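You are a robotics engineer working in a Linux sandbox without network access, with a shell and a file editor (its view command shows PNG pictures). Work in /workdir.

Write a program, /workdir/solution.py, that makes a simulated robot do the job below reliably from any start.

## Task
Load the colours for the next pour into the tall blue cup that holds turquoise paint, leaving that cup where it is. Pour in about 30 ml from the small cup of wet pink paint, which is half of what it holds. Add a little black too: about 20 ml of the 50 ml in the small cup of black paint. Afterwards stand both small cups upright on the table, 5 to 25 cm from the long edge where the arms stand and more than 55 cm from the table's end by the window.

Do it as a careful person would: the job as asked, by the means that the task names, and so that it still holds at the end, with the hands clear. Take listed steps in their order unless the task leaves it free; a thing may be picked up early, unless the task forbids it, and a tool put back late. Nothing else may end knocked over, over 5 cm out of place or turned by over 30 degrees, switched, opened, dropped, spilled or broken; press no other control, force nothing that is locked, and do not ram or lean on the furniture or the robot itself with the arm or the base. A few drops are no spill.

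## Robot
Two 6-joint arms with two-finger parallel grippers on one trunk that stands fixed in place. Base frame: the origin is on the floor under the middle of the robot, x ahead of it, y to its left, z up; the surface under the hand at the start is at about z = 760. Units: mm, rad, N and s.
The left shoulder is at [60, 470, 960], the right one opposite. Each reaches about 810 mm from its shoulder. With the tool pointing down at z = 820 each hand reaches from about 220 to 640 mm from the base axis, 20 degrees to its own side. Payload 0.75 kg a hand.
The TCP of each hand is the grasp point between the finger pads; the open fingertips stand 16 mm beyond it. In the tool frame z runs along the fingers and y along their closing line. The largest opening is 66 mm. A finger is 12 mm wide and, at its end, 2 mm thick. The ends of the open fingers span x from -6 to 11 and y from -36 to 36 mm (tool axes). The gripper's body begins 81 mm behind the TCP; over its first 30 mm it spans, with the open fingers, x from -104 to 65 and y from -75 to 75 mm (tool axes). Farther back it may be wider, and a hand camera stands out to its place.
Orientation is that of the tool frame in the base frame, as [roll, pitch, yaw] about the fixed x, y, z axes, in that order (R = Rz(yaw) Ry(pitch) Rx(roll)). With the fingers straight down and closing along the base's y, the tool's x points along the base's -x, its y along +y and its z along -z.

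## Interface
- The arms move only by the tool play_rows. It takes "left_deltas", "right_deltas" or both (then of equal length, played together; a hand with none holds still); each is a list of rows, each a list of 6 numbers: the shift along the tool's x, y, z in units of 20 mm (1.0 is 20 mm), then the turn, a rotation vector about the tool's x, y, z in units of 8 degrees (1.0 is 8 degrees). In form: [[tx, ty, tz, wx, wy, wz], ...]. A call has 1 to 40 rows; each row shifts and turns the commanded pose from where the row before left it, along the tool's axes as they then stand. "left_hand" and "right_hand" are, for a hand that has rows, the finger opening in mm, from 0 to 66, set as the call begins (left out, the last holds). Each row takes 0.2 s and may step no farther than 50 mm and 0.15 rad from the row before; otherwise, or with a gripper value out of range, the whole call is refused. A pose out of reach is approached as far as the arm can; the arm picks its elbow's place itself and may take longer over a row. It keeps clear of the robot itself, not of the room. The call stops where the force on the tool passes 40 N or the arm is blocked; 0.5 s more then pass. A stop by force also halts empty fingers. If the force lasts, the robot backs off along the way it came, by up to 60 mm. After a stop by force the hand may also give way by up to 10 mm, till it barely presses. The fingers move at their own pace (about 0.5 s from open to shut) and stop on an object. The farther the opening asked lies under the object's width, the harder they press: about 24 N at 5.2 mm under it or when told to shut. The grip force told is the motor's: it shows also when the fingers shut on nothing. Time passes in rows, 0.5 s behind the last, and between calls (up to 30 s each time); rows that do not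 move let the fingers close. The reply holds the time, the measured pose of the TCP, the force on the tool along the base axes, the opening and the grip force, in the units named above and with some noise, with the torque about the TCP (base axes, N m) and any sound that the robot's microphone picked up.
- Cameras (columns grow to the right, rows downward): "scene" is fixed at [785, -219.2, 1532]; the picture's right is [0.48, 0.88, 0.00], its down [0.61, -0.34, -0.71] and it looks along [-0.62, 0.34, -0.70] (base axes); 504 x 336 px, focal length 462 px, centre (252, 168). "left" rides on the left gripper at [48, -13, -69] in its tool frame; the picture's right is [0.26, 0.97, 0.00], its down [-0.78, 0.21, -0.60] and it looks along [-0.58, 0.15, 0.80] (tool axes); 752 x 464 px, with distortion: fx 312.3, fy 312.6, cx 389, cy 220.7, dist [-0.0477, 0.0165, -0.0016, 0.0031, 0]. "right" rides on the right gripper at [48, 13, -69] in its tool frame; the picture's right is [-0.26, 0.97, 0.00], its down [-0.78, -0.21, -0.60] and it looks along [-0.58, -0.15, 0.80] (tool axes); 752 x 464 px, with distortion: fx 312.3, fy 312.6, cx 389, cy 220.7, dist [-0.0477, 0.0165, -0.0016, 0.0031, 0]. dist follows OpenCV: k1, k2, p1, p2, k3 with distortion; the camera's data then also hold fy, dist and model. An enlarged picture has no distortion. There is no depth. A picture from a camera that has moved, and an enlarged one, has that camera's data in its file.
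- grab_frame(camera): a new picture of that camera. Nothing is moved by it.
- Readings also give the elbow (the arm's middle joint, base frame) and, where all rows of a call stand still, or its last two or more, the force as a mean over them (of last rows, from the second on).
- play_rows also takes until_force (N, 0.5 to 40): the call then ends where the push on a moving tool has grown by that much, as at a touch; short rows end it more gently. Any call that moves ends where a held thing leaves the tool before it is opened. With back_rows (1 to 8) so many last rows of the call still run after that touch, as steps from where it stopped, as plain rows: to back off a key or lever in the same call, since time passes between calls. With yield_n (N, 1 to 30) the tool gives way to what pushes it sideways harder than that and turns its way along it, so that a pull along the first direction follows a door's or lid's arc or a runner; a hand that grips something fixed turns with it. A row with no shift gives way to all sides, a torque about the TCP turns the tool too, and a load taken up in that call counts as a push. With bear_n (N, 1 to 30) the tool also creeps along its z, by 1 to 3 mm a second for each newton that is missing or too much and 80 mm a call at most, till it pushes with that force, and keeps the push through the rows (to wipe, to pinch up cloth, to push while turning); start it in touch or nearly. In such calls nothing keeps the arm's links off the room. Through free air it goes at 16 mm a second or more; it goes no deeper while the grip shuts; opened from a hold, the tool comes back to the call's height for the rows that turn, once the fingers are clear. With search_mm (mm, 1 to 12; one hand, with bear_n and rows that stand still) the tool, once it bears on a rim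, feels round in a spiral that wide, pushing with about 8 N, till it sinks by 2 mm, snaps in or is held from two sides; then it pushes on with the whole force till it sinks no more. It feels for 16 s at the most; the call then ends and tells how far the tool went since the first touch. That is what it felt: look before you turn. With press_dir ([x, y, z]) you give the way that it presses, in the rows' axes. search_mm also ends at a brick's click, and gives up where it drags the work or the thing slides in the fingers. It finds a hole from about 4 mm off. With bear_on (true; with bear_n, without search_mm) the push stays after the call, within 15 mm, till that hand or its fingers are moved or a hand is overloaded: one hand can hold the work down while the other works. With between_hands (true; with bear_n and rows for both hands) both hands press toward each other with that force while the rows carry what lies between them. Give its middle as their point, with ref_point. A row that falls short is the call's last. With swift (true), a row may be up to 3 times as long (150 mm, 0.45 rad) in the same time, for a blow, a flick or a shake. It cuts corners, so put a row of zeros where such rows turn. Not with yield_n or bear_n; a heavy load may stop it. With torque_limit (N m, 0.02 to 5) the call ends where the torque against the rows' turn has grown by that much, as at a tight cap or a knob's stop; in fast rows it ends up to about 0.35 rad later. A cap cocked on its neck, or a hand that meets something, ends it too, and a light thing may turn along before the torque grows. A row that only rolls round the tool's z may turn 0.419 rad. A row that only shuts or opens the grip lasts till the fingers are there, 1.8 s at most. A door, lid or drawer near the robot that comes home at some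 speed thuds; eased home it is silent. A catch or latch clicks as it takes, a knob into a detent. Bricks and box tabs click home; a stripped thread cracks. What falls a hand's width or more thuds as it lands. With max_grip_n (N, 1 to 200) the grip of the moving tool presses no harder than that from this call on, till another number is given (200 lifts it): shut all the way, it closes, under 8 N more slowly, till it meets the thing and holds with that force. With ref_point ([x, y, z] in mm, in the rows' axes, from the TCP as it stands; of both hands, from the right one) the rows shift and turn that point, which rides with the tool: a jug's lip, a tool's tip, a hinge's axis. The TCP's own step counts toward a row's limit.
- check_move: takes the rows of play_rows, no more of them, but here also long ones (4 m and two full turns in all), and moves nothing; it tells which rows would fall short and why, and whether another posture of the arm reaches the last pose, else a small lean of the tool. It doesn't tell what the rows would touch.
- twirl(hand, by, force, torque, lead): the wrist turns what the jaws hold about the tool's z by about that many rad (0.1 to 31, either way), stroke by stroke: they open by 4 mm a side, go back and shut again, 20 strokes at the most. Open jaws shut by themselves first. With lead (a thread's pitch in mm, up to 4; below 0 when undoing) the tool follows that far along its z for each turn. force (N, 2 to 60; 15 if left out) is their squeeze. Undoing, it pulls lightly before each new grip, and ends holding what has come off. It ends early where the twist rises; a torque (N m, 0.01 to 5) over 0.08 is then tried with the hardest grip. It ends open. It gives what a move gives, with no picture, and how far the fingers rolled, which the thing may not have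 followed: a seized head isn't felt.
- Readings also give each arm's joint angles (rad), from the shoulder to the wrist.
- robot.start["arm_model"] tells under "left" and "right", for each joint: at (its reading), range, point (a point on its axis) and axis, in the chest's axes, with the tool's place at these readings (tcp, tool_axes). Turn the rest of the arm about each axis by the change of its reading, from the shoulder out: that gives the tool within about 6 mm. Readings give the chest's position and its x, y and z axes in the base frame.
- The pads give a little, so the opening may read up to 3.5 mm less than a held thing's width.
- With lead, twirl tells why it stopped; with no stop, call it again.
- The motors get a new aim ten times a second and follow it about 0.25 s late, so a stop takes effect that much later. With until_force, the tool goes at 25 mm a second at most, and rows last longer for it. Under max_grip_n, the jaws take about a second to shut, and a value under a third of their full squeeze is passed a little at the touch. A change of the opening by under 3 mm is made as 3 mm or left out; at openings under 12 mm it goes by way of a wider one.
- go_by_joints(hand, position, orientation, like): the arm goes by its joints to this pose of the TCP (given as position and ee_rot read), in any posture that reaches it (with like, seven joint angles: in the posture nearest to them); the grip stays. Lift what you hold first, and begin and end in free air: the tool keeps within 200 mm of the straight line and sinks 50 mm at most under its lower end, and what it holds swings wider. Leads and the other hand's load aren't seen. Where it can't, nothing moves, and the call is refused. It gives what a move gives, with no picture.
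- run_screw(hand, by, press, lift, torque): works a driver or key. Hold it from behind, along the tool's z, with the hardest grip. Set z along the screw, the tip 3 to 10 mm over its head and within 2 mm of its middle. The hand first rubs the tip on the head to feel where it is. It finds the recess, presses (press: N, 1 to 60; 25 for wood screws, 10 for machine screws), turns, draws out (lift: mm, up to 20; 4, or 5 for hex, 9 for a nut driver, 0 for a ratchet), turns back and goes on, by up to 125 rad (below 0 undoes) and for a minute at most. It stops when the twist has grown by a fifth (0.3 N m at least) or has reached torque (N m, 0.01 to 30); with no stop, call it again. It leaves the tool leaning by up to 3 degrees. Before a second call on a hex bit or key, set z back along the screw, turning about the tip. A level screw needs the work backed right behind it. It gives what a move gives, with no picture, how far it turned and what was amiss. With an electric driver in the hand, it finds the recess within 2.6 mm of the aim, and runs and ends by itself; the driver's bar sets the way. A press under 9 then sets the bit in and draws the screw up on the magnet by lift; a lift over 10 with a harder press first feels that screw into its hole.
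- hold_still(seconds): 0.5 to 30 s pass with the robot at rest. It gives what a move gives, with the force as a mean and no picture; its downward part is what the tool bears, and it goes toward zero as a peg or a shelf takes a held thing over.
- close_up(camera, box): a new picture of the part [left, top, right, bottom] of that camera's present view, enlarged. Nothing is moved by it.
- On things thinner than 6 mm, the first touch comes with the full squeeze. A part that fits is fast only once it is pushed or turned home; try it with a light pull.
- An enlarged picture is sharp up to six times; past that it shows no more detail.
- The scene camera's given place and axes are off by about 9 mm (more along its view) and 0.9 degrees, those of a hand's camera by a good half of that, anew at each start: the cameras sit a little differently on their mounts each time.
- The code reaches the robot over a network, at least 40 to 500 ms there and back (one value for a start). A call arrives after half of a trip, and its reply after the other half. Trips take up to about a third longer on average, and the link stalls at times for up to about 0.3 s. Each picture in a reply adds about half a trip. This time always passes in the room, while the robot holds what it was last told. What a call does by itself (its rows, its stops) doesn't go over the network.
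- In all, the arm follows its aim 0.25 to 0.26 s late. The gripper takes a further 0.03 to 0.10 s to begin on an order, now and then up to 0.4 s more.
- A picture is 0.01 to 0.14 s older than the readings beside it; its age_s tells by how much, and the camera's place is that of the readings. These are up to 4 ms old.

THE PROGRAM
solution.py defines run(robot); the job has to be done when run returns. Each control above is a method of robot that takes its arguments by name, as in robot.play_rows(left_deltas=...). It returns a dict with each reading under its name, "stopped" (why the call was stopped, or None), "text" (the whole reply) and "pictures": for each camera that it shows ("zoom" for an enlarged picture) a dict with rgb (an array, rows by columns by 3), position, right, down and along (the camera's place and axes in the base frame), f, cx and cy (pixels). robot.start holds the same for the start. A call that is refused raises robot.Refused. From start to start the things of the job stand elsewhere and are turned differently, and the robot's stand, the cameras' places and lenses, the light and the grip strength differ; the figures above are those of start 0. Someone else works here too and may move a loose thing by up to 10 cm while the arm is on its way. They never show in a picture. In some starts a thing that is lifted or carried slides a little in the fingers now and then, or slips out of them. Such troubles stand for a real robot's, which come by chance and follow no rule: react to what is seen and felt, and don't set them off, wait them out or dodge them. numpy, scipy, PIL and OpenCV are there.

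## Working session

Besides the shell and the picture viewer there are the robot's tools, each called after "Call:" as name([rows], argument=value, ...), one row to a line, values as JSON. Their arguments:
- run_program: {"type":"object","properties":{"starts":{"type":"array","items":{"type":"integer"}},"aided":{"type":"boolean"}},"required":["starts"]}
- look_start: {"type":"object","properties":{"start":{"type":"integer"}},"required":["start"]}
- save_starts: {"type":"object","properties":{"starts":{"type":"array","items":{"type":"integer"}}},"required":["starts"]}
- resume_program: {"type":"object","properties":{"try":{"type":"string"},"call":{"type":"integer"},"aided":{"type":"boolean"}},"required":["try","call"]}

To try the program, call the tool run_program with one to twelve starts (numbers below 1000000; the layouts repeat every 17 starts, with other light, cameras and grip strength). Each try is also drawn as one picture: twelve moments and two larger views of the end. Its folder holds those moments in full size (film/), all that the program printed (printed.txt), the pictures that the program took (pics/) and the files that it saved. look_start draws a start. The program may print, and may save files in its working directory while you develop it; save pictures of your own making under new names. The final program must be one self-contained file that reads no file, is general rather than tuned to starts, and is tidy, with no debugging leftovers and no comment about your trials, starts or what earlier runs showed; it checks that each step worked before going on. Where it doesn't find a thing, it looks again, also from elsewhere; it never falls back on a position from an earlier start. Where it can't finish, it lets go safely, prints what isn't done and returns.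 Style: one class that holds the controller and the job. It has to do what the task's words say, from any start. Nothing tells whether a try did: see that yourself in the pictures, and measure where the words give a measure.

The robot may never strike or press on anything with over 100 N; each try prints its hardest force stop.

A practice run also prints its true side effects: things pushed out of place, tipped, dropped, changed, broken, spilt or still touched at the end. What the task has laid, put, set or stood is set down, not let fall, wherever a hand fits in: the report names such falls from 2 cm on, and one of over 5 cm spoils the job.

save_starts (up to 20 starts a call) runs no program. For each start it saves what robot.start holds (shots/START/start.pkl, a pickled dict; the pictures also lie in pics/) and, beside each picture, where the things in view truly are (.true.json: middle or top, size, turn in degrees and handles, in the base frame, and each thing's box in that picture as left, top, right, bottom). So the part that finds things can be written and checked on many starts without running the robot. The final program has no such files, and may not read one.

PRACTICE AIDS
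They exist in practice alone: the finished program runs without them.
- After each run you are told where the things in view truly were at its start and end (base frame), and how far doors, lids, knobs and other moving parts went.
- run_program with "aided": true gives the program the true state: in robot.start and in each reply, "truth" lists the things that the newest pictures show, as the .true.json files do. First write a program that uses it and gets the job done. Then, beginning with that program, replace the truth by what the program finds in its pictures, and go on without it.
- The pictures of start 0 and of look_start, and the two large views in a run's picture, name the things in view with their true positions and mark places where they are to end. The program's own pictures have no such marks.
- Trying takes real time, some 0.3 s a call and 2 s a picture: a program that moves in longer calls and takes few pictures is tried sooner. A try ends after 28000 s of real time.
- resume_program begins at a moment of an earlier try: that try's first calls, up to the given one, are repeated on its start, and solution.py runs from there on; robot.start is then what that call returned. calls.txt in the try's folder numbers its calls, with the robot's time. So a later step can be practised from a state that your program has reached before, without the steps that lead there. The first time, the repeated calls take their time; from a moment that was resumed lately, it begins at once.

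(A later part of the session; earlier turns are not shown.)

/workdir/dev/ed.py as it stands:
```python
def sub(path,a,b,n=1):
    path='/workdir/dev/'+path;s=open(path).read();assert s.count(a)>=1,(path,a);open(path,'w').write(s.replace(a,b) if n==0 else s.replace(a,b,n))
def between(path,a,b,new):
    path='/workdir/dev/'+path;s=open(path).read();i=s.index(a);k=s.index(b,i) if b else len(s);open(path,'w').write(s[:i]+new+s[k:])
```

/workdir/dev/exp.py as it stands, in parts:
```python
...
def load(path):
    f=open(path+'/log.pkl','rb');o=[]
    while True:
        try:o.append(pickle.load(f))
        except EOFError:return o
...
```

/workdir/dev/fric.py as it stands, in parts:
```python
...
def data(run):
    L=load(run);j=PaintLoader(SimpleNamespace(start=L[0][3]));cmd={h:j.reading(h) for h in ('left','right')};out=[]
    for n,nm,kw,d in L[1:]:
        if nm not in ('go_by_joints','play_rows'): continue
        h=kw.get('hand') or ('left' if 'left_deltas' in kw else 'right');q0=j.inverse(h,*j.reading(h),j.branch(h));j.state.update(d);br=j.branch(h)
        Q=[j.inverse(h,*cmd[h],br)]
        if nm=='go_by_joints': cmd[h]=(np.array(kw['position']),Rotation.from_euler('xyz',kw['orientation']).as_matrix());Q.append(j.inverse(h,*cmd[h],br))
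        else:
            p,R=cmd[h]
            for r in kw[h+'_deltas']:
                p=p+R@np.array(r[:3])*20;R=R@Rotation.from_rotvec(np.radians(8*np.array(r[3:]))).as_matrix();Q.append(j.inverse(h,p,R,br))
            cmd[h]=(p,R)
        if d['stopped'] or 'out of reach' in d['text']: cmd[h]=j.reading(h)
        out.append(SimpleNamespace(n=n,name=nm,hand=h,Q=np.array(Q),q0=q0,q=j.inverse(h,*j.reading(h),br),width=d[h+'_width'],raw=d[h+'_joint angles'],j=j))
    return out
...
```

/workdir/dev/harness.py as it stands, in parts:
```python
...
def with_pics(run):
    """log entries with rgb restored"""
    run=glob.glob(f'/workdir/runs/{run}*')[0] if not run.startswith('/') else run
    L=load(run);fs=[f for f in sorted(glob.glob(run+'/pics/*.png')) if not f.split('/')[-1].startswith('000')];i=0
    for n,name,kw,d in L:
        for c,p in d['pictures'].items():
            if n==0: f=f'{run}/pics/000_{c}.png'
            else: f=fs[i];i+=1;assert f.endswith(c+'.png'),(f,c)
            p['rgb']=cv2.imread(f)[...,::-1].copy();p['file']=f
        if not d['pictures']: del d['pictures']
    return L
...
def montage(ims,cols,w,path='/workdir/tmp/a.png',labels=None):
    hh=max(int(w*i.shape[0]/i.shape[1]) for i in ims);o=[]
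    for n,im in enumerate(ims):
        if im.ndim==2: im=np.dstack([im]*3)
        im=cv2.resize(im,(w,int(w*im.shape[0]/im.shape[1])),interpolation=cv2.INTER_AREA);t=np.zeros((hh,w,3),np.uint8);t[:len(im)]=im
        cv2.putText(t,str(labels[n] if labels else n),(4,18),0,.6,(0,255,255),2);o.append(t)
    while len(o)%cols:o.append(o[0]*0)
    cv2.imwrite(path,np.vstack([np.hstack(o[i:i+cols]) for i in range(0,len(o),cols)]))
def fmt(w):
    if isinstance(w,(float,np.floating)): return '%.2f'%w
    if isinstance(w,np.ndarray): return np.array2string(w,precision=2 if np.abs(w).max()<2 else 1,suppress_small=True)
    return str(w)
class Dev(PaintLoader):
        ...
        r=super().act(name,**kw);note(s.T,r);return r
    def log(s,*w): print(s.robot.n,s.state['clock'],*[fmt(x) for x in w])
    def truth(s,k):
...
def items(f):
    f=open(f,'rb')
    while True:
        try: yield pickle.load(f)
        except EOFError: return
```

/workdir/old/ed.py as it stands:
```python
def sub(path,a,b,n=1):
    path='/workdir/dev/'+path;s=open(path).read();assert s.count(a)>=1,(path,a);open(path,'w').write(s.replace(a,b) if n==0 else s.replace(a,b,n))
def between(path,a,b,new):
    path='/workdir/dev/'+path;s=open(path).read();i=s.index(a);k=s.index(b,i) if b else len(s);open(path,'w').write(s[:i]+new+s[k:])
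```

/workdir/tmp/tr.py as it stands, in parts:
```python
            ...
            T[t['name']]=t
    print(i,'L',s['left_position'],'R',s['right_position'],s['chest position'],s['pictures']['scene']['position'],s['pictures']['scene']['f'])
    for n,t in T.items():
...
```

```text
151 296.2 standing ml 28.0 sure 0.84 [1.   0.92] moved [ 0.09 -0.16  0.51] lean [ 0.87 -0.09] ov -0.005 -0.015 w 66.0 F 0.0 tilt 0 err [6.  4.6 1.9]
156 308.1 scene blue 0.91 [1.43 1.43 0.  ]
156 308.1 scene pink 0.90 [-2.7  3.9  0. ]
156 308.1 scene black 0.94 [2. 6. 0.]
Poured 31 ml of pink paint.
Poured 19 ml of black paint.

start 44: the program ran to its end; ended at 391 s after 227 calls; force stops 0; side effects: none; picture: runs/015_start44/film.png
truly, at the start (base frame, mm): used cup with dried pink paint middle [427.0, 215.0, 790.0], turned -156.0 degrees; blue rinsing cup middle [420.0, 60.0, 815.0], turned 134.0 degrees; table front edge top [405.0, 500.0, 760.0], turned -90.0 degrees; small paint cup middle [346.0, -97.0, 788.0], turned -3.0 degrees; black paint bottle nozzle cap middle [650.0, 200.0, 978.0], turned -105.0 degrees; black paint bottle middle [650.0, 200.0, 864.0], turned -105.0 degrees
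truly, at the end (base frame, mm): used cup with dried pink paint middle [415.0, 233.0, 790.0], turned -151.0 degrees; blue rinsing cup middle [420.0, 60.0, 815.0], turned 134.0 degrees; table front edge top [405.0, 500.0, 760.0], turned -90.0 degrees; small paint cup middle [374.0, -45.0, 788.0], turned -10.0 degrees; microfibre cloth middle [401.0, -431.0, 762.0], its own corners [[245.0, -262.0, 740.0], [245.0, -585.0, 737.0], [556.0, -593.0, 763.0], [558.0, -270.0, 765.0]], 100% lying open
  0. ]
184 311.5 pour plan 0.94 [100.  45.]
186 315.0 arc 0.94 0.97
186 315.0 blue [ 0.04 -0.58 -0.68] err [-0.7 -2.  -3.8]
187 315.0 scene blue 0.66 [4.6 1.4 0. ]
187 315.0 scene pink 0.94 [1.71 1.71 0.  ]
187 315.0 pour plan 0.94 [100.  45.]
189 317.9 held ml 32.4 sure 0.88 [0.91 0.97] moved [ 0.49 -0.38  0.02] lean [-2.4 -0.6] ov 0.017 0.017 w 45.5 F 7.4 tilt 1 err [-5.2  6.1 -7. ]
191 322.1 before [-1.6  1.4 -3. ] 0.93
194 330.0 held ml 33.8 sure 0.75 [0.92 0.85] moved [-1.4  2.4 -4. ] lean [ 0.  -4.3] ov 0.021 0.021 w 45.5 F 8.4 tilt 1 err [ -7.2   4.5 -10.3]
196 334.3 held ml 34.7 sure 0.85 [0.9  0.95] moved [-0.18 -0.94  1.36] lean [-0.2 -2. ] ov 0.001 0.017 w 45.5 F 8.0 tilt 1 err [-5.7  4.9 -8.9]
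196 334.3 round black poured 17.68 cling 1.88 None
197 334.3 scene blue 0.39 [ 29.7 -80.3   0. ]
197 334.3 scene pink 0.68 [-0.5 -4.9  0. ]
198 334.3 scene blue 0.37 [ 29.7 -80.3   0. ]
198 334.3 scene pink 0.68 [-0.5 -4.9  0. ]
198 334.3 pour plan 0.93 [100.  45.]
200 338.0 arc 0.94 0.97
200 338.0 blue [ 0.32 -0.13 -1.55] err [-0.4 -2.1 -4.7]
201 338.0 scene blue 0.66 [4.6 1.4 0. ]
201 338.0 scene pink 0.94 [1.71 1.71 0.  ]
201 338.0 pour plan 0.93 [100.  45.]
203 340.9 held ml 32.6 sure 0.83 [0.96 0.91] moved [ 1.3 -1.3  2.2] lean [-2.3 -0.4] ov 0.016 0.016 w 45.5 F 8.0 tilt 1 err [-5.1  6.2 -6.8]
205 345.0 before [-1.   0.9 -2.3] 0.93
208 350.3 tilt 53.1 read 53.1 true 54 pos [-1.2 -1.6 -2.4] off blue [-1.9  9.8  2.8]
211 358.7 held ml 29.6 sure 0.80 [0.91 0.88] moved [0.07 0.42 0.53] lean [-2.3 -1. ] ov 0.014 0.018 w 45.5 F 7.3 tilt 1 err [-5.8  6.3 -6.2]
213 363.1 held ml 29.6 sure 0.81 [0.88 0.88] moved [-0.02  0.1  -0.03] lean [-2.3 -1. ] ov 0.015 0.018 w 45.5 F 7.7 tilt 1 err [-5.5  5.4 -6.3]
213 363.1 round black poured 20.28 cling 1.88 1.65
214 363.1 scene blue 0.35 [ 32.9 -83.4   0. ]
214 363.1 scene pink 0.67 [1.71 1.71 0.  ]
214 363.1 place 0.94 [590. 100.]
217 369.2 held ml 31.1 sure 0.83 [0.91 0.88] moved [ 1.48 -0.45  0.11] lean [-5.2  0.9] ov 0.015 0.014 w 44.4 F 7.5 tilt 2 err [-7.7  6.  -7.6]
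218 372.7 down [-0.3  0.1 -3. ] [-10.2, -10.1, 9.2] 44.40
223 378.9 standing ml 28.9 sure 0.91 [0.98 0.93] moved [-1.   0.7  2.3] lean [-0.4  -1.02] ov -0.005 -0.002 w 65.5 F 0.1 tilt 0 err [-5.8  1.5 -3.4]
223 378.9 standing ml 29.0 sure 0.92 [1.   0.95] moved [-0.03  0.11  0.22] lean [ 0.03 -0.15] ov -0.004 -0.002 w 65.5 F 0.1 tilt 0 err [-5.9  1.5 -3.2]
Poured 37 ml of pink paint.
Not done: it should be about 30 ml.
Poured 20 ml of black paint.

start 45: the program ran to its end; ended at 236 s after 127 calls; force stops 0; side effects: none; picture: runs/015_start45/film.png
truly, at the start (base frame, mm): used cup with dried pink paint middle [453.0, 290.0, 790.0], turned 85.0 degrees; blue rinsing cup middle [340.0, 165.0, 815.0], turned 66.0 degrees; table front edge top [355.0, 550.0, 760.0], turned -90.0 degrees; small paint cup middle [307.0, -33.0, 788.0], turned -123.0 degrees; microfibre cloth middle [351.0, -381.0, 762.0], its own corners [[195.0, -212.0, 740.0], [196.0, -535.0, 737.0], [506.0, -543.0, 763.0], [508.0, -220.0, 765.0]], 100% lying open; kitchen scale tare button middle [564.0, -495.0, 779.0], slid to -0.0 (shut 0.0, open 2.0); black paint bottle nozzle cap middle [581.0, 250.0, 978.0], turned -105.0 degrees; kitchen scale middle [650.0, -440.0, 769.0], turned -90.0 degrees; sponge middle [564.0, -268.0, 776.0]; black paint bottle middle [581.0, 250.0, 864.0], turned -105.0 degrees
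truly, at the end (base frame, mm): used cup with dried pink paint middle [416.0, 307.0, 790.0], turned 63.0 degrees; blue rinsing cup middle [340.0, 165.0, 815.0], turned 66.0 degrees; table front edge top [355.0, 550.0, 760.0], turned -90.0 degrees; small paint cup middle [318.0, 401.0, 788.0], turned -79.0 degrees; microfibre cloth middle [351.0, -381.0, 762.0], its own corners [[195.0, -212.0, 740.0], [196.0, -535.0, 737.0], [506.0, -543.0, 763.0], [508.0, -220.0, 765.0]], 100% lying open; black paint bottle nozzle cap middle [581.0, 250.0, 978.0], turned -105.0 degrees; kitchen scale tare button middle [564.0, -495.0, 779.0], slid to -0.0 (shut 0.0, open 2.0); black paint bottle middle [581.0, 250.0, 864.0], turned -105.0 degrees
truly, parts that move: kitchen scale tare button slides from 0 (shut) to 2 (open) mm: -0 at the start, -0 to -0 on the way, -0 at the end
47.5 at cup [-2.1  0.7  1. ] 1.00
82 151.3 shut 47.00 8.00
84 152.9 held ml 47.3 sure 0.98 [0.95 0.92] moved [ 0.22  1.9  -1.9 ] lean [ 0.16 -0.12] ov 0.025 0.019 w 47.0 F 8.2 tilt 1 err [-2.2  1.1 -4.2]
86 156.9 scene blue 0.71 [ 4.6 -1.7  0. ]
86 156.9 scene pink 0.91 [-0.5  8.4  0. ]
86 156.9 pour plan 1.00 [-95.   0.]
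88 160.8 arc 0.62 0.62
88 160.8 blue [ 9.7 -1.1 -5.1] err [ 1.7  2.  -6.7]
89 160.8 scene blue 0.90 [1.43 1.43 0.  ]
89 160.8 scene pink 0.79 [1.7 3.9 0. ]
89 160.8 pour plan 1.00 [-95.   0.]
91 163.4 held ml 47.7 sure 0.99 [0.99 0.97] moved [ 0.23 -0.06  0.25] lean [-0.91 -0.65] ov 0.026 0.019 w 47.0 F 8.5 tilt 1 err [-2.1 -1.5 -3.5]
93 167.2 before [-0.06  0.54  0.13] 0.97
96 173.1 tilt 49.4 read 49.7 true 51 pos [ 0.13 -1.15  0.44] off blue [-0.74 -1.16  0.71]
99 181.4 held ml 33.8 sure 0.94 [0.98 0.92] moved [-0.13  0.07  0.14] lean [-0.83  0.34] ov 0.028 0.019 w 47.0 F 8.3 tilt 2 err [-2.6 -1.7 -2.8]
101 185.7 held ml 33.8 sure 0.96 [0.96 0.95] moved [ 0.44 -0.02 -0.01] lean [-0.82  0.33] ov 0.028 0.018 w 47.0 F 7.7 tilt 2 err [-1.7 -1.4 -2.6]
101 185.7 round black poured 13.52 cling 3.00 0.92
102 185.7 scene blue 0.84 [ 1.43 -1.71  0.  ]
102 185.7 scene pink 0.92 [-0.5  8.4  0. ]
104 189.8 before [ 0.07 -0.27 -0.9 ] 0.90
107 195.4 tilt 53.8 read 53.8 true 55 pos [ 1.02 -1.01  1.4 ] off blue [-0.84 -1.42  0.96]
110 203.9 held ml 27.2 sure 0.81 [0.98 0.9 ] moved [-0.13 -0.01 -0.04] lean [-1.49  0.5 ] ov 0.027 0.031 w 47.0 F 8.3 tilt 2 err [-1.9 -1.8 -3. ]
112 208.2 held ml 27.6 sure 0.84 [0.98 0.96] moved [0.12 0.21 0.14] lean [-1.12 -0.35] ov 0.027 0.022 w 47.0 F 8.4 tilt 2 err [-2.  -1.4 -2.9]
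112 208.2 round black poured 19.91 cling 0.92 0.97
113 208.2 scene blue 0.85 [ 1.43 -1.71  0.  ]
113 208.2 scene pink 0.90 [-0.5  6.1  0. ]
113 208.2 place 1.00 [990. 100.]
116 215.1 held ml 27.6 sure 0.85 [0.98 0.94] moved [-0.35 -0.11 -0.69] lean [-1.14 -0.7 ] ov 0.028 0.021 w 47.0 F 9.0 tilt 2 err [-2.  -3.4 -0.9]
117 219.1 down [-1. -1. -5.] [-3.0, 1.0, 11.3] 46.20
122 225.4 standing ml 25.6 sure 0.89 [1.   0.91] moved [ 0.01  0.01 -0.44] lean [1.32 0.66] ov 0.001 0.005 w 65.8 F 0.0 tilt 0 err [-1.3 -2.2  1.9]
122 225.4 standing ml 25.8 sure 0.90 [1.   0.88] moved [-0.12 -0.09 -0.17] lean [ 0.23 -0.02] ov -0.001 0.004 w 65.8 F 0.0 tilt 0 err [-1.4 -2.   1.7]
127 236.2 scene blue 0.90 [-1.71  1.43  0.  ]
127 236.2 scene pink 0.89 [-0.5 10.6  0. ]
127 236.2 scene black 0.79 [4. 4. 0.]
Poured 30 ml of pink paint.
Poured 20 ml of black paint.
```

```bash
cd /workdir; python - <<'E'
import sys;sys.path.insert(0,'dev')
from ed import sub
sub('harness.py',"def log(s,*w): print(s.robot.n,s.state['clock'],*[fmt(x) for x in w])","def log(s,*w): print(s.robot.n,s.state['clock'],*[fmt(x) for x in w],file=open('log.txt','a'))")
from harness import *
L=with_pics('015_start0')
for n,name,kw,d in L:
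    if 77<=n<=84:
        t=[t for t in d.get('truth',[]) if t['name']=='small paint cup']
        print(n,name,d.get('left_position'),d.get('left_ee_rot'),d.get('left_ft_force'),d.get('left_width'),t and (t[0]['centre'],t[0]['tilt']))
ims=[cv2.imread(p['file']) for n,name,kw,d in L if n in(77,78,79,80,81) for c,p in d.get('pictures',{}).items() if c!='right']
ims.append(cv2.imread('runs/015_start0/fit078.jpg'))
montage(ims,3,600)
E
```

```text
77 grab_frame None None None None ([337.0, -91.0, 788.0], 0)
78 close_up None None None None ([337.0, -91.0, 788.0], 0)
79 play_rows [345.2, -51.6, 800.0] [3.075, -0.757, -1.525] [1.6, -2.2, 3.4] 65.5 ([357.0, -85.0, 783.0], 81)
80 play_rows [343.7, -82.7, 793.7] [3.072, -0.754, -1.53] [-9.4, 13.7, 5.0] 65.5 ([353.0, -95.0, 784.0], 78)
81 grab_frame None None None None ([353.0, -96.0, 784.0], 78)
82 play_rows [344.0, -53.3, 797.7] [3.073, -0.759, -1.534] [9.8, -13.9, -8.3] 65.5 ([350.0, -92.0, 783.0], 80)
83 play_rows [344.5, -63.7, 850.7] [3.077, -0.759, -1.539] [-0.8, 2.6, -7.7] 65.5 ([349.0, -91.0, 783.0], 81)
84 play_rows [344.1, -67.9, 947.2] [3.075, -0.759, -1.538] [1.0, -1.0, -7.9] 65.5 ([349.0, -91.0, 783.0], 81)
```

View /workdir/tmp/a.png

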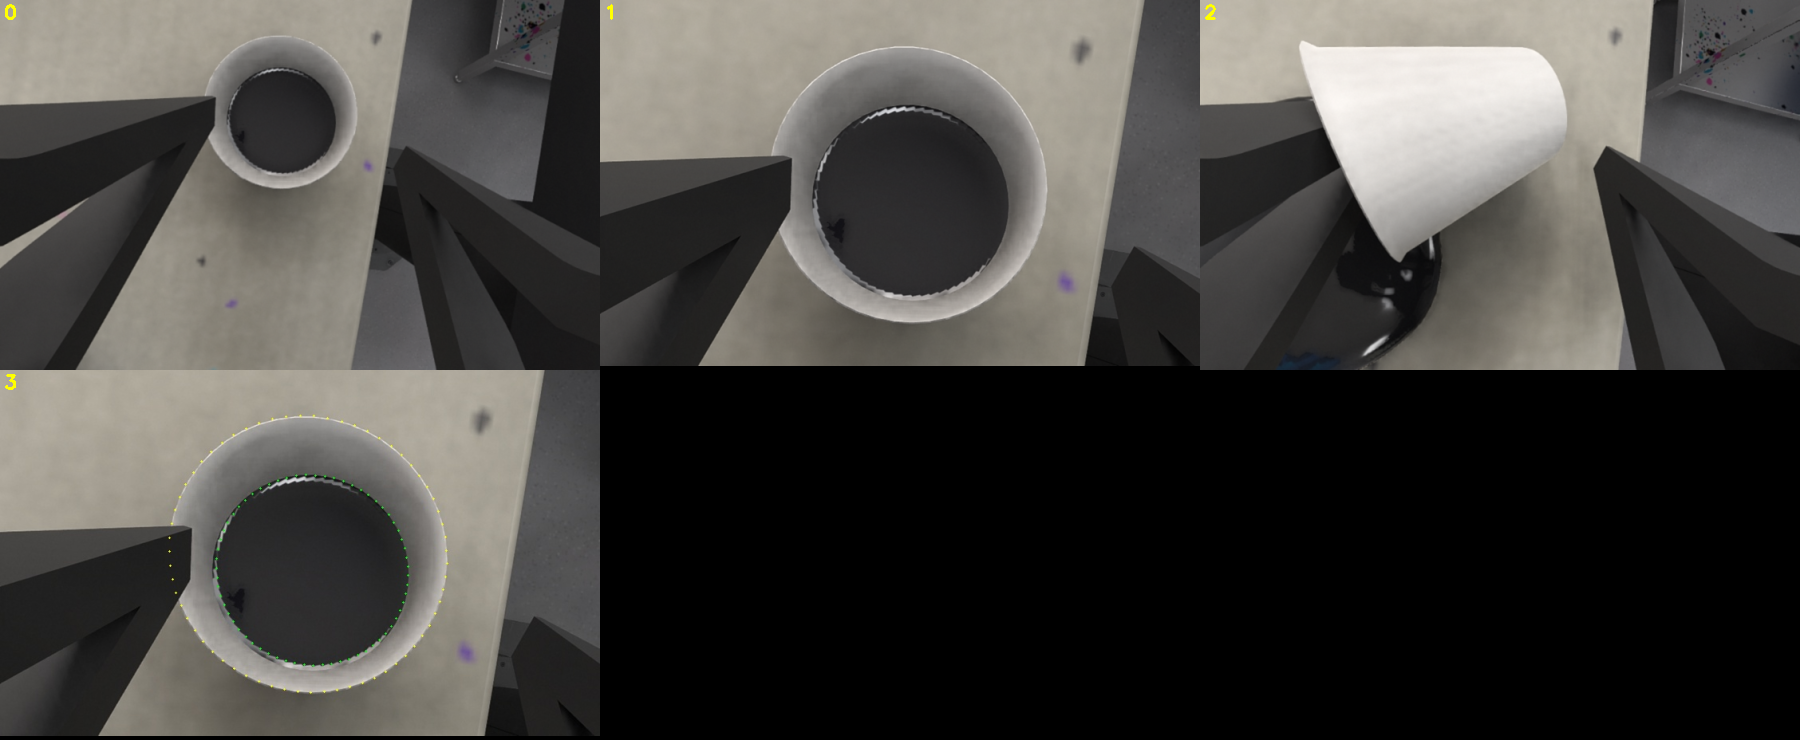

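```bash
cd /workdir; python - <<'E'
import sys;sys.path.insert(0,'dev')
from harness import *
L=load('runs/015_start0')
np.set_printoptions(precision=1,suppress=True)
for n,name,kw,d in L:
    if n in(74,76,79):
        print(n,name,d.get('left_position'),d.get('left_ee_rot'),d['left_joint angles'],d['text'][:200].replace('\n',' '))
        if n==79: print(np.array(kw['left_deltas'])*[20,20,20,8,8,8])
for c in items('runs/015_start0/cups.pkl'):
    if c[0]==78: print(c[3],c[1].place)
E
grep -n "at cup" runs/015_*/printed.txt | awk -F'at cup' '{print $2}' | head -50 | tr '\n' ';'
```

```text
74 play_rows [330.6, -60.7, 943.4] [3.133, -0.661, -1.565] [0.983, 0.531, 0.0, 1.337, 0.518, 0.771, 2.272] clock: 137.1 left_position: [330.6, -60.7, 943.4] left_ee_rot: [3.133, -0.661, -1.565] left_ft_force: [1.8, -2.3, 5.2] left_wrist_torque: [0.26, 0.13, -0.17] left_width: 65.5 left_gripper_force: 0.1 l
76 play_rows [332.3, -67.1, 838.9] [3.133, -0.651, -1.569] [0.99, 0.703, 0.0, 1.4, 0.672, 0.579, 2.073] clock: 139.8 left_position: [332.3, -67.1, 838.9] left_ee_rot: [3.133, -0.651, -1.569] left_ft_force: [-2.0, 4.7, 4.8] left_wrist_torque: [0.21, 0.17, -0.18] left_width: 65.5 left_gripper_force: 0.0 l
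79 play_rows [345.2, -51.6, 800.0] [3.075, -0.757, -1.525] [0.92, 0.766, 0.0, 1.492, 1.101, 0.522, 1.621] clock: 145.4 left_position: [345.2, -51.6, 800.0] left_ee_rot: [3.075, -0.757, -1.525] left_ft_force: [1.6, -2.2, 3.4] left_wrist_torque: [0.03, -0.13, 0.09] left_width: 65.5 left_gripper_force: 0.1 l
[[-7.4 -1.   2.8 -0.3  0.3 -0.4]
 [-8.  -2.6  4.4 -0.4  1.2 -0.4]
 [-7.3 -2.7  4.1 -0.4  1.2 -0.4]
 [-7.1 -2.8  3.9 -0.4  1.2 -0.3]
 [-7.1 -2.8  3.7 -0.4  1.2 -0.3]
 [-3.6 -1.3  1.8 -0.2  0.6 -0.2]]
[343.6 -87.2 822.4] [343.6 -64.1 912.7]
[343.6 -87.2 822.6] [343.6 -64.1 912.7]
 [-3.1  0.9 -0.9] 0.94; [-11.9  -9.8  -9.7] 0.26; [-1.31  0.57 -0.29] 1.00; [-0.3  4.7  1.1] 0.97; [-0.1 -3.  -1.6] 1.00; [-3.  -2.2 -0.9] 0.95; [1.9 2.1 1.6] 0.95; [-1.55  0.83  0.33] 1.00; [-4.1 -0.1 -0.6] 0.97; [ 0.95  0.52 -0.82] 0.96; [-1.49  0.94  1.  ] 0.98; [-5.6 -0.6 -1.3] 1.00; [ 0.54 -0.06 -0.46] 0.97; [ 0.7 -3.   1.8] 1.00; [-4.2 -1.  -3. ] 1.00; [ 1.48 -1.23 -1.66] 0.99; [0.3 4.4 2. ] 0.96; [-1.1 -1.4 -2.3] 0.95; [-5.  -2.8 -1.1] 0.99; [ 2.  -0.9 -1.1] 0.99; [-4.3  1.  -0.2] 0.97; [0.86 1.43 0.02] 0.98; [-2.6  0.3 -0.1] 1.00; [-2.5  0.9 -1.5] 0.97; [-2.9  0.9  2.2] 1.00; [-2.3  4.4  0.2] 0.96; [ 0.34 -0.88 -0.47] 0.98; [-0.41 -0.53  0.48] 1.00; [-2.3 -1.3 -2.8] 0.95; [1.56 0.07 1.96] 1.00; [-2.8 -4.4  0. ] 0.99; [ 0.   -0.73 -0.69] 1.00; [-2.7 -4.4 -0.8] 1.00; [-0.8  0.8 -3. ] 1.00; [0.4 2.8 1.2] 0.99; [-2.1  0.7  1. ] 1.00;
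```

```bash
cd /workdir; for s in 39 44; do echo == $s; grep -v " scene \| arc \|pour plan" runs/015_start$s/printed.txt | cut -c1-170 | awk '/plan black/{exit} {print}'; done
```

```text
== 39
14 23.2 survey -709.50 [  0. 242.] [245.7 145.5] [-55.6 380.9] [-76.5  50.9]
15 23.2 plan pink True left 1 1.01 [25. 20. 30.]
18 30.1 high 0.97 [11.6 -1.6  0. ]
20 32.7 low 0.97 [ 7.3 -6.   0. ]
23 35.5 standing ml 57.7 sure 0.95 [1. 1.] moved [ 0.01 -0.06 -0.27] lean [1.37 0.69] ov 0.002 0.000 w 66.0 F 0.0 tilt 0 err [-2.2 -6.3  3.6]
23 35.5 standing ml 57.7 sure 0.97 [1. 1.] moved [-0.18 -0.11 -0.13] lean [0.17 0.11] ov -0.000 -0.002 w 66.0 F 0.0 tilt 0 err [-2.3 -6.5  3.5]
26 42.6 at cup [ 0.7 -3.   1.8] 1.00
27 46.5 shut 53.40 8.70
29 48.2 held ml 59.0 sure 0.96 [0.93 1.  ] moved [ 0.6 -3.7 -2.1] lean [-1.14 -0.07] ov 0.022 0.024 w 53.4 F 8.2 tilt 1 err [-2.8 -5.9  0. ]
33 55.8 blue [-7.9 -4.  -0.1] err [ -7.8 -11.4   1.6]
36 58.9 held ml 58.8 sure 0.92 [0.91 1.  ] moved [-0.19 -0.66  0.53] lean [-0.79 -0.16] ov 0.027 0.023 w 53.4 F 8.2 tilt 2 err [-0.4 -5.4  1.9]
38 62.9 before [ 0.46  0.9  -0.42] 0.99
41 69.0 tilt 52.0 read 52.1 true 54 pos [0.2 0.6 3.3] off blue [ 8.7  9.2 -3.8]
44 77.5 held ml 41.5 sure 0.78 [0.92 0.98] moved [-0.22  0.84 -0.34] lean [-0.49  0.13] ov 0.027 0.026 w 53.4 F 8.1 tilt 1 err [-1.5 -5.3  1.6]
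46 82.1 held ml 41.9 sure 0.69 [0.94 0.73] moved [ 0.09 -0.02 -0.08] lean [-0.53  0.25] ov 0.027 0.024 w 53.4 F 8.7 tilt 1 err [-1.6 -5.3  1.1]
46 82.1 round pink poured 17.32 cling 3.00 2.01
49 86.6 before [-0.19 -0.02 -0.02] 0.99
52 92.5 tilt 58.4 read 58.2 true 60 pos [-0.4  1.8 -2.8] off blue [ 7.6 10.1 -5.7]
55 101.3 held ml 23.8 sure 0.83 [0.92 0.87] moved [ 0.34 -0.05  0.3 ] lean [-0.38 -1.56] ov 0.027 0.032 w 53.0 F 8.3 tilt 2 err [-0.4 -4.9  1.1]
57 105.9 held ml 23.8 sure 0.83 [0.95 0.95] moved [-0.06  0.03  0.  ] lean [-0.62 -1.66] ov 0.027 0.028 w 53.0 F 8.5 tilt 1 err [-0.3 -5.3  1. ]
57 105.9 round pink poured 35.20 cling 2.01 -1.05
58 105.9 place 0.99 [965. 150.]
61 114.3 held ml 23.2 sure 0.85 [0.93 0.91] moved [-0.11 -0.27 -0.57] lean [-0.38 -1.42] ov 0.023 0.070 w 53.0 F 8.2 tilt 0 err [-1.6 -6.3 -0. ]
62 117.8 down [ 0.2  0.1 -2.2] [-3.5, 3.0, 9.7] 53.40
67 123.2 standing ml 24.7 sure 0.96 [1.   0.99] moved [-0.08  0.05 -0.5 ] lean [0.28 0.1 ] ov -0.001 0.023 w 66.0 F 0.1 tilt 0 err [-2.  -7.3  3.3]
67 123.2 standing ml 24.7 sure 0.98 [1.   0.99] moved [-0.03 -0.02 -0.03] lean [0.03 0.01] ov -0.002 0.022 w 66.0 F 0.1 tilt 0 err [-2.  -7.3  3.3]
== 44
14 22.0 survey -691.50 [  0. 152.] [156.4 162.2] [-17.  386.6] [-156.4   77.2]
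15 22.0 plan pink True left 1 0.94 [10. 10. 15.]
18 28.8 high 0.97 [  7.2 -12.7   0. ]
20 31.2 low 0.96 [  0.6 -19.3   0. ]
23 33.7 standing ml 57.7 sure 0.96 [1. 1.] moved [-0.01 -0.09 -0.22] lean [3.3 0.1] ov 0.006 0.003 w 66.1 F 0.1 tilt 0 err [ 3.3 -8.8  6.1]
23 33.7 standing ml 57.6 sure 0.96 [1. 1.] moved [-0.42 -0.08 -0.45] lean [0.45 0.05] ov 0.002 -0.001 w 66.1 F 0.1 tilt 0 err [ 2.9 -8.9  5.7]
28 42.6 at cup [1.56 0.07 1.96] 1.00
29 45.9 shut 52.80 7.90
31 47.5 held ml 58.7 sure 0.96 [1. 1.] moved [ 0.89 -1.47 -1.35] lean [-0.61 -0.44] ov 0.022 0.023 w 52.8 F 8.0 tilt 0 err [  2.3 -11.3   2.3]
35 54.0 blue [1.1 2.5 0.9] err [-0.5 -9.7  4.5]
38 56.8 held ml 58.4 sure 0.97 [0.95 1.  ] moved [-0.45 -0.02 -0.04] lean [-0.13 -0.74] ov 0.026 0.024 w 52.8 F 7.7 tilt 2 err [ 2.1 -7.4  3.5]
40 60.5 before [ 0.46 -0.09  0.12] 1.00
43 66.4 tilt 52.1 read 52.0 true 53 pos [2.  0.8 0.3] off blue [  1.    8.  -10.5]
46 74.7 held ml 41.3 sure 0.97 [0.97 1.  ] moved [-0.2  -0.06 -0.15] lean [1.5 0.1] ov 0.028 0.032 w 52.8 F 7.9 tilt 1 err [ 1.6 -7.7  3.7]
48 79.2 held ml 41.3 sure 0.97 [0.95 1.  ] moved [0.48 0.39 0.31] lean [1.44 0.09] ov 0.028 0.032 w 52.8 F 8.7 tilt 1 err [ 1.2 -7.9  4.4]
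48 79.2 round pink poured 17.43 cling 3.00 1.72
51 83.6 before [-0.04 -0.61 -0.81] 0.99
54 89.3 tilt 58.2 read 58.4 true 59 pos [ 1.17 -0.57  0.77] off blue [ -0.    9.  -10.8]
57 97.9 held ml 32.1 sure 0.85 [0.95 0.95] moved [ 0.15 -0.53 -0.1 ] lean [-0.1  -0.07] ov 0.028 0.025 w 52.5 F 8.3 tilt 1 err [ 2.1 -8.   3.7]
59 102.3 held ml 32.1 sure 0.86 [0.96 0.93] moved [-0.15  0.2  -0.24] lean [-0.1  -0.15] ov 0.028 0.025 w 52.5 F 7.9 tilt 1 err [ 1.5 -7.6  3.4]
59 102.3 round pink poured 26.62 cling 1.72 3.62
63 106.2 blue [-0.14 -0.09  0.49] err [-0.6 -9.8  4.1]
66 109.1 held ml 32.2 sure 0.89 [0.95 0.97] moved [ 0.06 -0.   -0.03] lean [-0.05 -0.23] ov 0.028 0.024 w 52.5 F 8.1 tilt 1 err [ 1.2 -7.1  3.5]
68 113.5 before [-0.15 -0.01 -0.23] 0.99
71 118.6 tilt 60.1 read 60.0 true 60 pos [ 0.19 -0.04 -0.05] off blue [  0.3   8.7 -11.4]
74 127.3 held ml 22.5 sure 0.85 [0.96 0.91] moved [0.06 0.35 0.16] lean [-0.05 -1.69] ov 0.029 0.040 w 52.5 F 8.2 tilt 1 err [ 1.6 -7.6  4. ]
76 131.9 held ml 21.1 sure 0.85 [0.96 0.98] moved [-0.28 -0.11 -0.03] lean [ 0.  -2.3] ov 0.029 0.031 w 52.5 F 8.7 tilt 1 err [ 1.3 -7.5  4.1]
78 136.2 held ml 22.4 sure 0.83 [0.97 0.92] moved [-0.32 -0.3  -0.2 ] lean [-0.12 -1.93] ov 0.028 0.041 w 52.5 F 8.5 tilt 1 err [ 1.9 -7.4  3.3]
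80 140.6 held ml 21.2 sure 0.82 [0.95 0.94] moved [ 0.45 -0.05  0.11] lean [ 0.3 -2.7] ov 0.028 0.054 w 52.5 F 7.8 tilt 1 err [ 2.  -7.3  3.6]
80 140.6 round pink poured 37.49 cling 3.62 -0.73
81 140.6 place 0.98 [865. 150.]
84 147.6 held ml 28.6 sure 0.98 [0.95 1.  ] moved [ 0.12  0.06 -0.18] lean [-0.   -0.09] ov 0.024 0.024 w 52.5 F 8.1 tilt 1 err [  3.  -11.    2.2]
85 151.2 down [ 0.6 -1.6 -2.3] [-8.5, 9.9, 12.7] 52.80
90 156.7 standing ml 28.3 sure 0.98 [1. 1.] moved [ 0.03  0.08 -0.43] lean [0.17 0.36] ov 0.001 0.001 w 65.8 F 0.1 tilt 0 err [  1.6 -10.1   5.8]
90 156.7 standing ml 28.3 sure 0.98 [1. 1.] moved [-0.02 -0.05  0.01] lean [0.02 0.04] ov -0.000 0.000 w 65.8 F 0.1 tilt 0 err [  1.6 -10.2   5.8]
```

```bash
cd /workdir; python - <<'E'
import sys;sys.path.insert(0,'dev')
from harness import *
ims=[];lab=[]
for s,ns in ((39,(44,46,55,57,61,67)),(44,(57,74,76,80,84,90))):
    for n in ns:
        im=cv2.imread(f'runs/015_start{s}/fit{n:03d}.jpg');ims.append(im[130:370,250:550] if n not in(67,90) else im);lab.append(f'{s}:{n}')
montage(ims,4,450,labels=lab)
E
```

```text
(no output)
```

View /workdir/tmp/a.png

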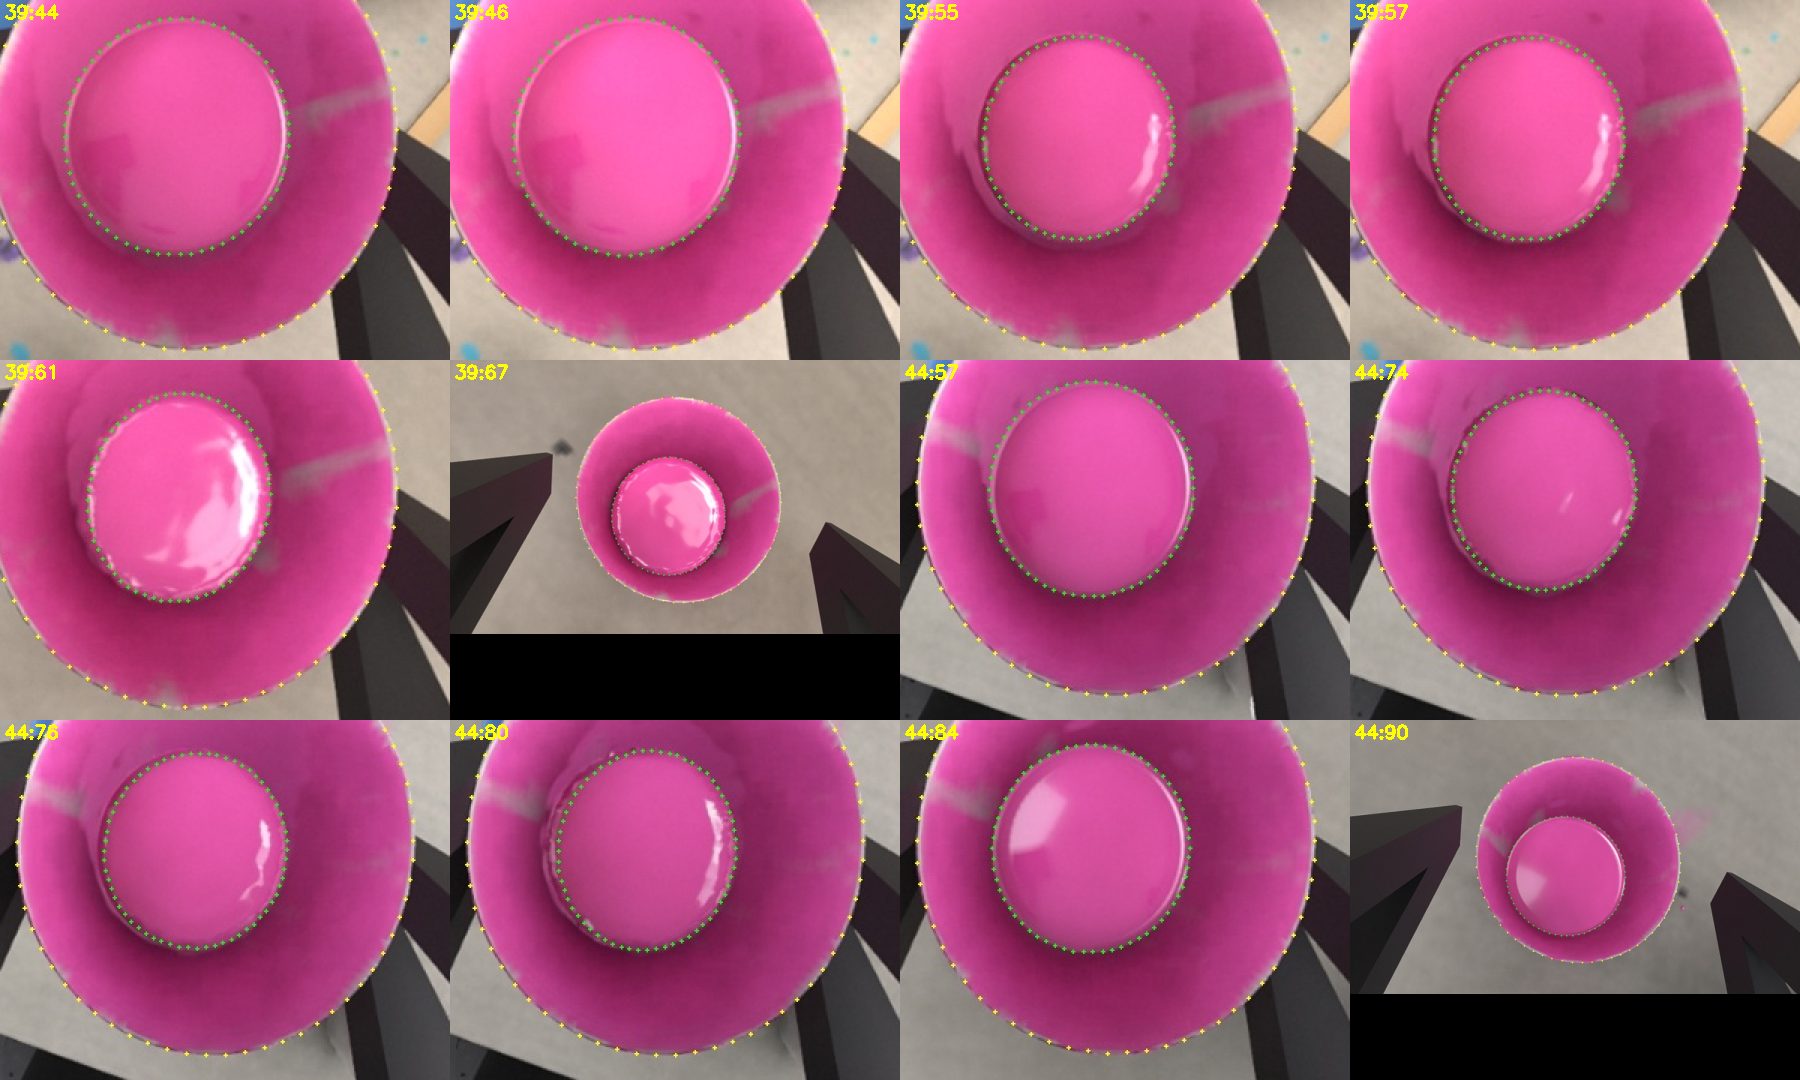

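```bash
cd /workdir; grep -l Trouble runs/015_*/printed.txt; for s in 35 36 37 38 39 40 41 42 43 44 45; do echo -n "$s: "; python - <<E
import re
o=''
for l in open('runs/015_start$s/printed.txt'):
    w=l.split()
    if len(w)>3 and w[2]=='held': o+=w[4]+' '
    if len(w)>3 and w[2]=='standing': o+='s'+w[4]+' '
    if len(w)>3 and w[2]=='tilt': o+='<%s/%s> '%(w[5],w[7])
    if len(w)>3 and w[2]=='plan': o+='\n    '+w[3]+' '
print(o)
E
done; grep -v " scene \| arc \|pour plan" runs/015_start39/printed.txt | cut -c1-170 | awk '/plan black/{p=1} p' | head -22
```

```text
runs/015_start0/printed.txt
runs/015_start44/printed.txt
35: 
    pink s57.7 s57.6 61.4 59.0 <50.8/50> 48.6 48.7 <59.2/59> 32.5 32.7 32.8 s31.9 s31.8 
    black s45.2 s44.3 48.3 50.6 <48.6/52> 32.9 33.8 <52.1/55> 27.2 26.9 27.8 s24.7 s24.6 
36: 
    pink s58.1 s58.2 59.6 59.4 <52.0/51> 41.6 40.6 40.8 <57.6/57> 36.0 36.2 <60.7/60> 29.6 29.8 29.9 s29.4 s29.2 
    black s46.5 s46.8 48.4 48.3 <48.5/50> 32.9 35.2 35.2 35.2 <52.9/54> 27.9 28.3 27.4 s25.9 s25.9 
37: 
    pink s57.9 s57.9 59.0 59.6 <52.3/52> 45.7 45.7 <60.6/59> 32.4 32.5 <62.4/57> 28.9 29.1 26.6 s24.1 s24.1 
    black s44.2 s47.0 48.0 50.5 <49.1/48> 37.8 37.8 <55.6/54> 29.8 29.8 29.9 s27.9 s27.9 
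38: 
    pink s58.0 s57.9 59.6 60.4 <51.5/54> 38.1 35.9 38.3 38.6 <55.7/58> 35.5 35.5 <58.7/60> 29.9 29.8 29.6 s29.9 s29.9 
    black s44.1 s44.1 47.4 47.7 <49.3/49> 35.9 35.7 <54.7/54> 28.1 28.3 29.4 s29.1 s29.3 
39: 
    pink s57.7 s57.7 59.0 58.8 <52.1/54> 41.5 41.9 <58.2/60> 23.8 23.8 23.2 s24.7 s24.7 
    black s44.7 s47.7 47.5 51.4 47.9 47.3 <47.9/46> 37.9 39.7 39.7 39.3 38.3 38.9 38.7 <51.0/46> 38.2 38.8 38.8 <58.0/54> 29.8 29.7 29.9 <59.5/55> 26.7 25.6 25.5 23.6 s23.4 s23.2 
40: 
    pink s57.9 s57.8 59.4 59.2 s57.4 s57.4 
    pink s58.4 s58.0 60.9 59.4 <52.1/53> 43.8 43.9 <59.7/60> 30.5 30.6 30.7 s30.5 s30.5 
    black s45.9 s45.4 48.0 48.5 <48.8/48> 35.4 36.3 <53.9/53> 29.5 29.8 29.4 s27.7 s27.6 
41: 
    pink s57.7 s57.7 59.2 60.9 <51.7/51> 44.9 44.9 <59.6/58> 30.6 29.5 29.4 29.7 s29.2 s29.2 
    black s44.2 s46.7 47.2 48.0 <49.3/49> 34.2 35.4 33.9 36.3 35.7 <55.0/54> 27.2 29.2 29.2 26.7 <56.4/56> 27.3 25.9 26.0 25.0 s27.8 s24.6 
42: 
    pink s57.2 s57.3 58.9 59.1 <51.9/51> 39.8 39.5 <57.5/57> 36.2 36.4 <61.3/61> 29.7 29.8 29.8 s29.8 s29.2 
    black s44.8 s45.3 46.6 47.3 <50.0/52> 32.4 32.4 <53.8/55> 27.0 27.1 26.8 s25.6 s25.5 
43: 
    pink s58.5 s58.5 59.8 59.8 <51.6/53> 43.8 43.9 44.0 <58.5/59> 32.2 32.1 32.4 <59.8/61> 28.4 28.4 28.5 s28.5 s28.5 
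    black s45.6 s45.6 48.4 49.7 <48.7/49> 35.2 35.3 36.4 <53.2/54> 29.4 29.3 30.0 s29.2 s28.0 
44: 
    pink s57.7 s57.6 58.7 58.4 <52.0/53> 41.3 41.3 <58.4/59> 32.1 32.1 32.2 <60.0/60> 22.5 21.1 22.4 21.2 28.6 s28.3 s28.3 
    black s46.2 s46.1 49.9 47.8 <47.4/47> 38.1 38.1 38.3 38.7 s37.4 s37.4 
    black s37.0 s36.9 38.0 38.3 <51.6/52> 32.2 32.2 32.4 33.8 34.7 32.6 <53.1/54> 29.6 29.6 31.1 s28.9 s29.0 
45: 
    pink s58.2 s58.2 59.2 59.4 <52.1/50> 47.2 47.8 <61.4/59> 29.4 29.4 30.1 s28.8 s28.8 
    black s46.7 s46.3 47.3 47.7 <49.7/51> 33.8 33.8 <53.8/55> 27.2 27.6 27.6 s25.6 s25.8 
71 132.9 plan black True left 1 0.67 [-100.  -70.  -30.]
73 137.5 high 1.06 [28. 10.  0.]
75 140.4 low 1.05 [22. 12.  0.]
78 143.6 standing ml 44.7 sure 0.83 [0.91 0.89] moved [0.15 0.11 0.69] lean [4.  0.5] ov -0.002 -0.016 w 66.0 F 0.1 tilt 0 err [-1.1  2.4 -4.8]
78 143.6 standing ml 47.7 sure 0.80 [0.92 0.81] moved [ 0.4 -1.7 -4. ] lean [-0.2  3.9] ov 0.001 -0.019 w 66.0 F 0.1 tilt 0 err [-2.9  2.3 -8.8]
81 153.1 at cup [-4.2 -1.  -3. ] 1.00
83 154.7 at cup [ 1.48 -1.23 -1.66] 0.99
84 158.6 shut 46.20 8.60
86 160.2 held ml 47.5 sure 0.98 [0.96 0.95] moved [-0.   -1.25 -0.98] lean [-0.04 -1.11] ov 0.006 0.000 w 45.9 F 8.1 tilt 1 err [-4.4 -0.1 -6.2]
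90 167.1 blue [-11.5  10.    3.1] err [-8.   8.6 -1.9]
93 169.9 held ml 51.4 sure 0.96 [0.91 0.95] moved [ 3.5  0.2 -3.4] lean [-10.  -3.] ov -0.023 0.014 w 45.9 F 7.7 tilt 3 err [-0.7 -4.4 -6.3]
95 173.7 before [-2.9  0.3  3.3] 1.00
98 181.3 held ml 47.9 sure 0.91 [0.95 1.  ] moved [-3.2 -0.4  3.1] lean [-2.2  0.2] ov 0.005 0.018 w 45.9 F 7.8 tilt 3 err [-1.7 -2.  -3.1]
100 185.9 held ml 47.3 sure 0.84 [0.94 0.86] moved [-0.2   0.14  0.2 ] lean [-2.4  0.4] ov 0.005 0.014 w 45.9 F 7.9 tilt 3 err [-2.  -1.4 -3. ]
100 185.9 round black poured 0.00 cling 3.00 None
103 189.8 before [0.43 0.57 0.15] 1.00
106 195.9 tilt 47.7 read 47.9 true 46 pos [-1.28 -1.06 -0.65] off blue [  7.9 -14.    4.9]
109 204.2 held ml 37.9 sure 0.76 [0.91 0.79] moved [0.47 0.46 0.76] lean [-3.6 -0.1] ov 0.012 0.008 w 45.9 F 7.4 tilt 3 err [-2.  -1.6 -2.7]
111 208.8 held ml 39.7 sure 0.74 [0.89 0.75] moved [-0.57 -0.02 -1.04] lean [-2.6  0.1] ov 0.003 0.010 w 45.9 F 7.7 tilt 3 err [-1.6 -1.6 -3. ]
113 213.3 held ml 39.7 sure 0.91 [0.92 0.98] moved [ 0.65 -0.28 -0.13] lean [-2.5  0.4] ov 0.001 0.016 w 45.9 F 8.3 tilt 3 err [-1.8 -1.6 -3.8]
113 213.3 round black poured 7.85 cling 1.50 3.17
117 217.3 blue [ 5.3 -2.3 -2.2] err [-2.6  6.3 -7.2]
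```

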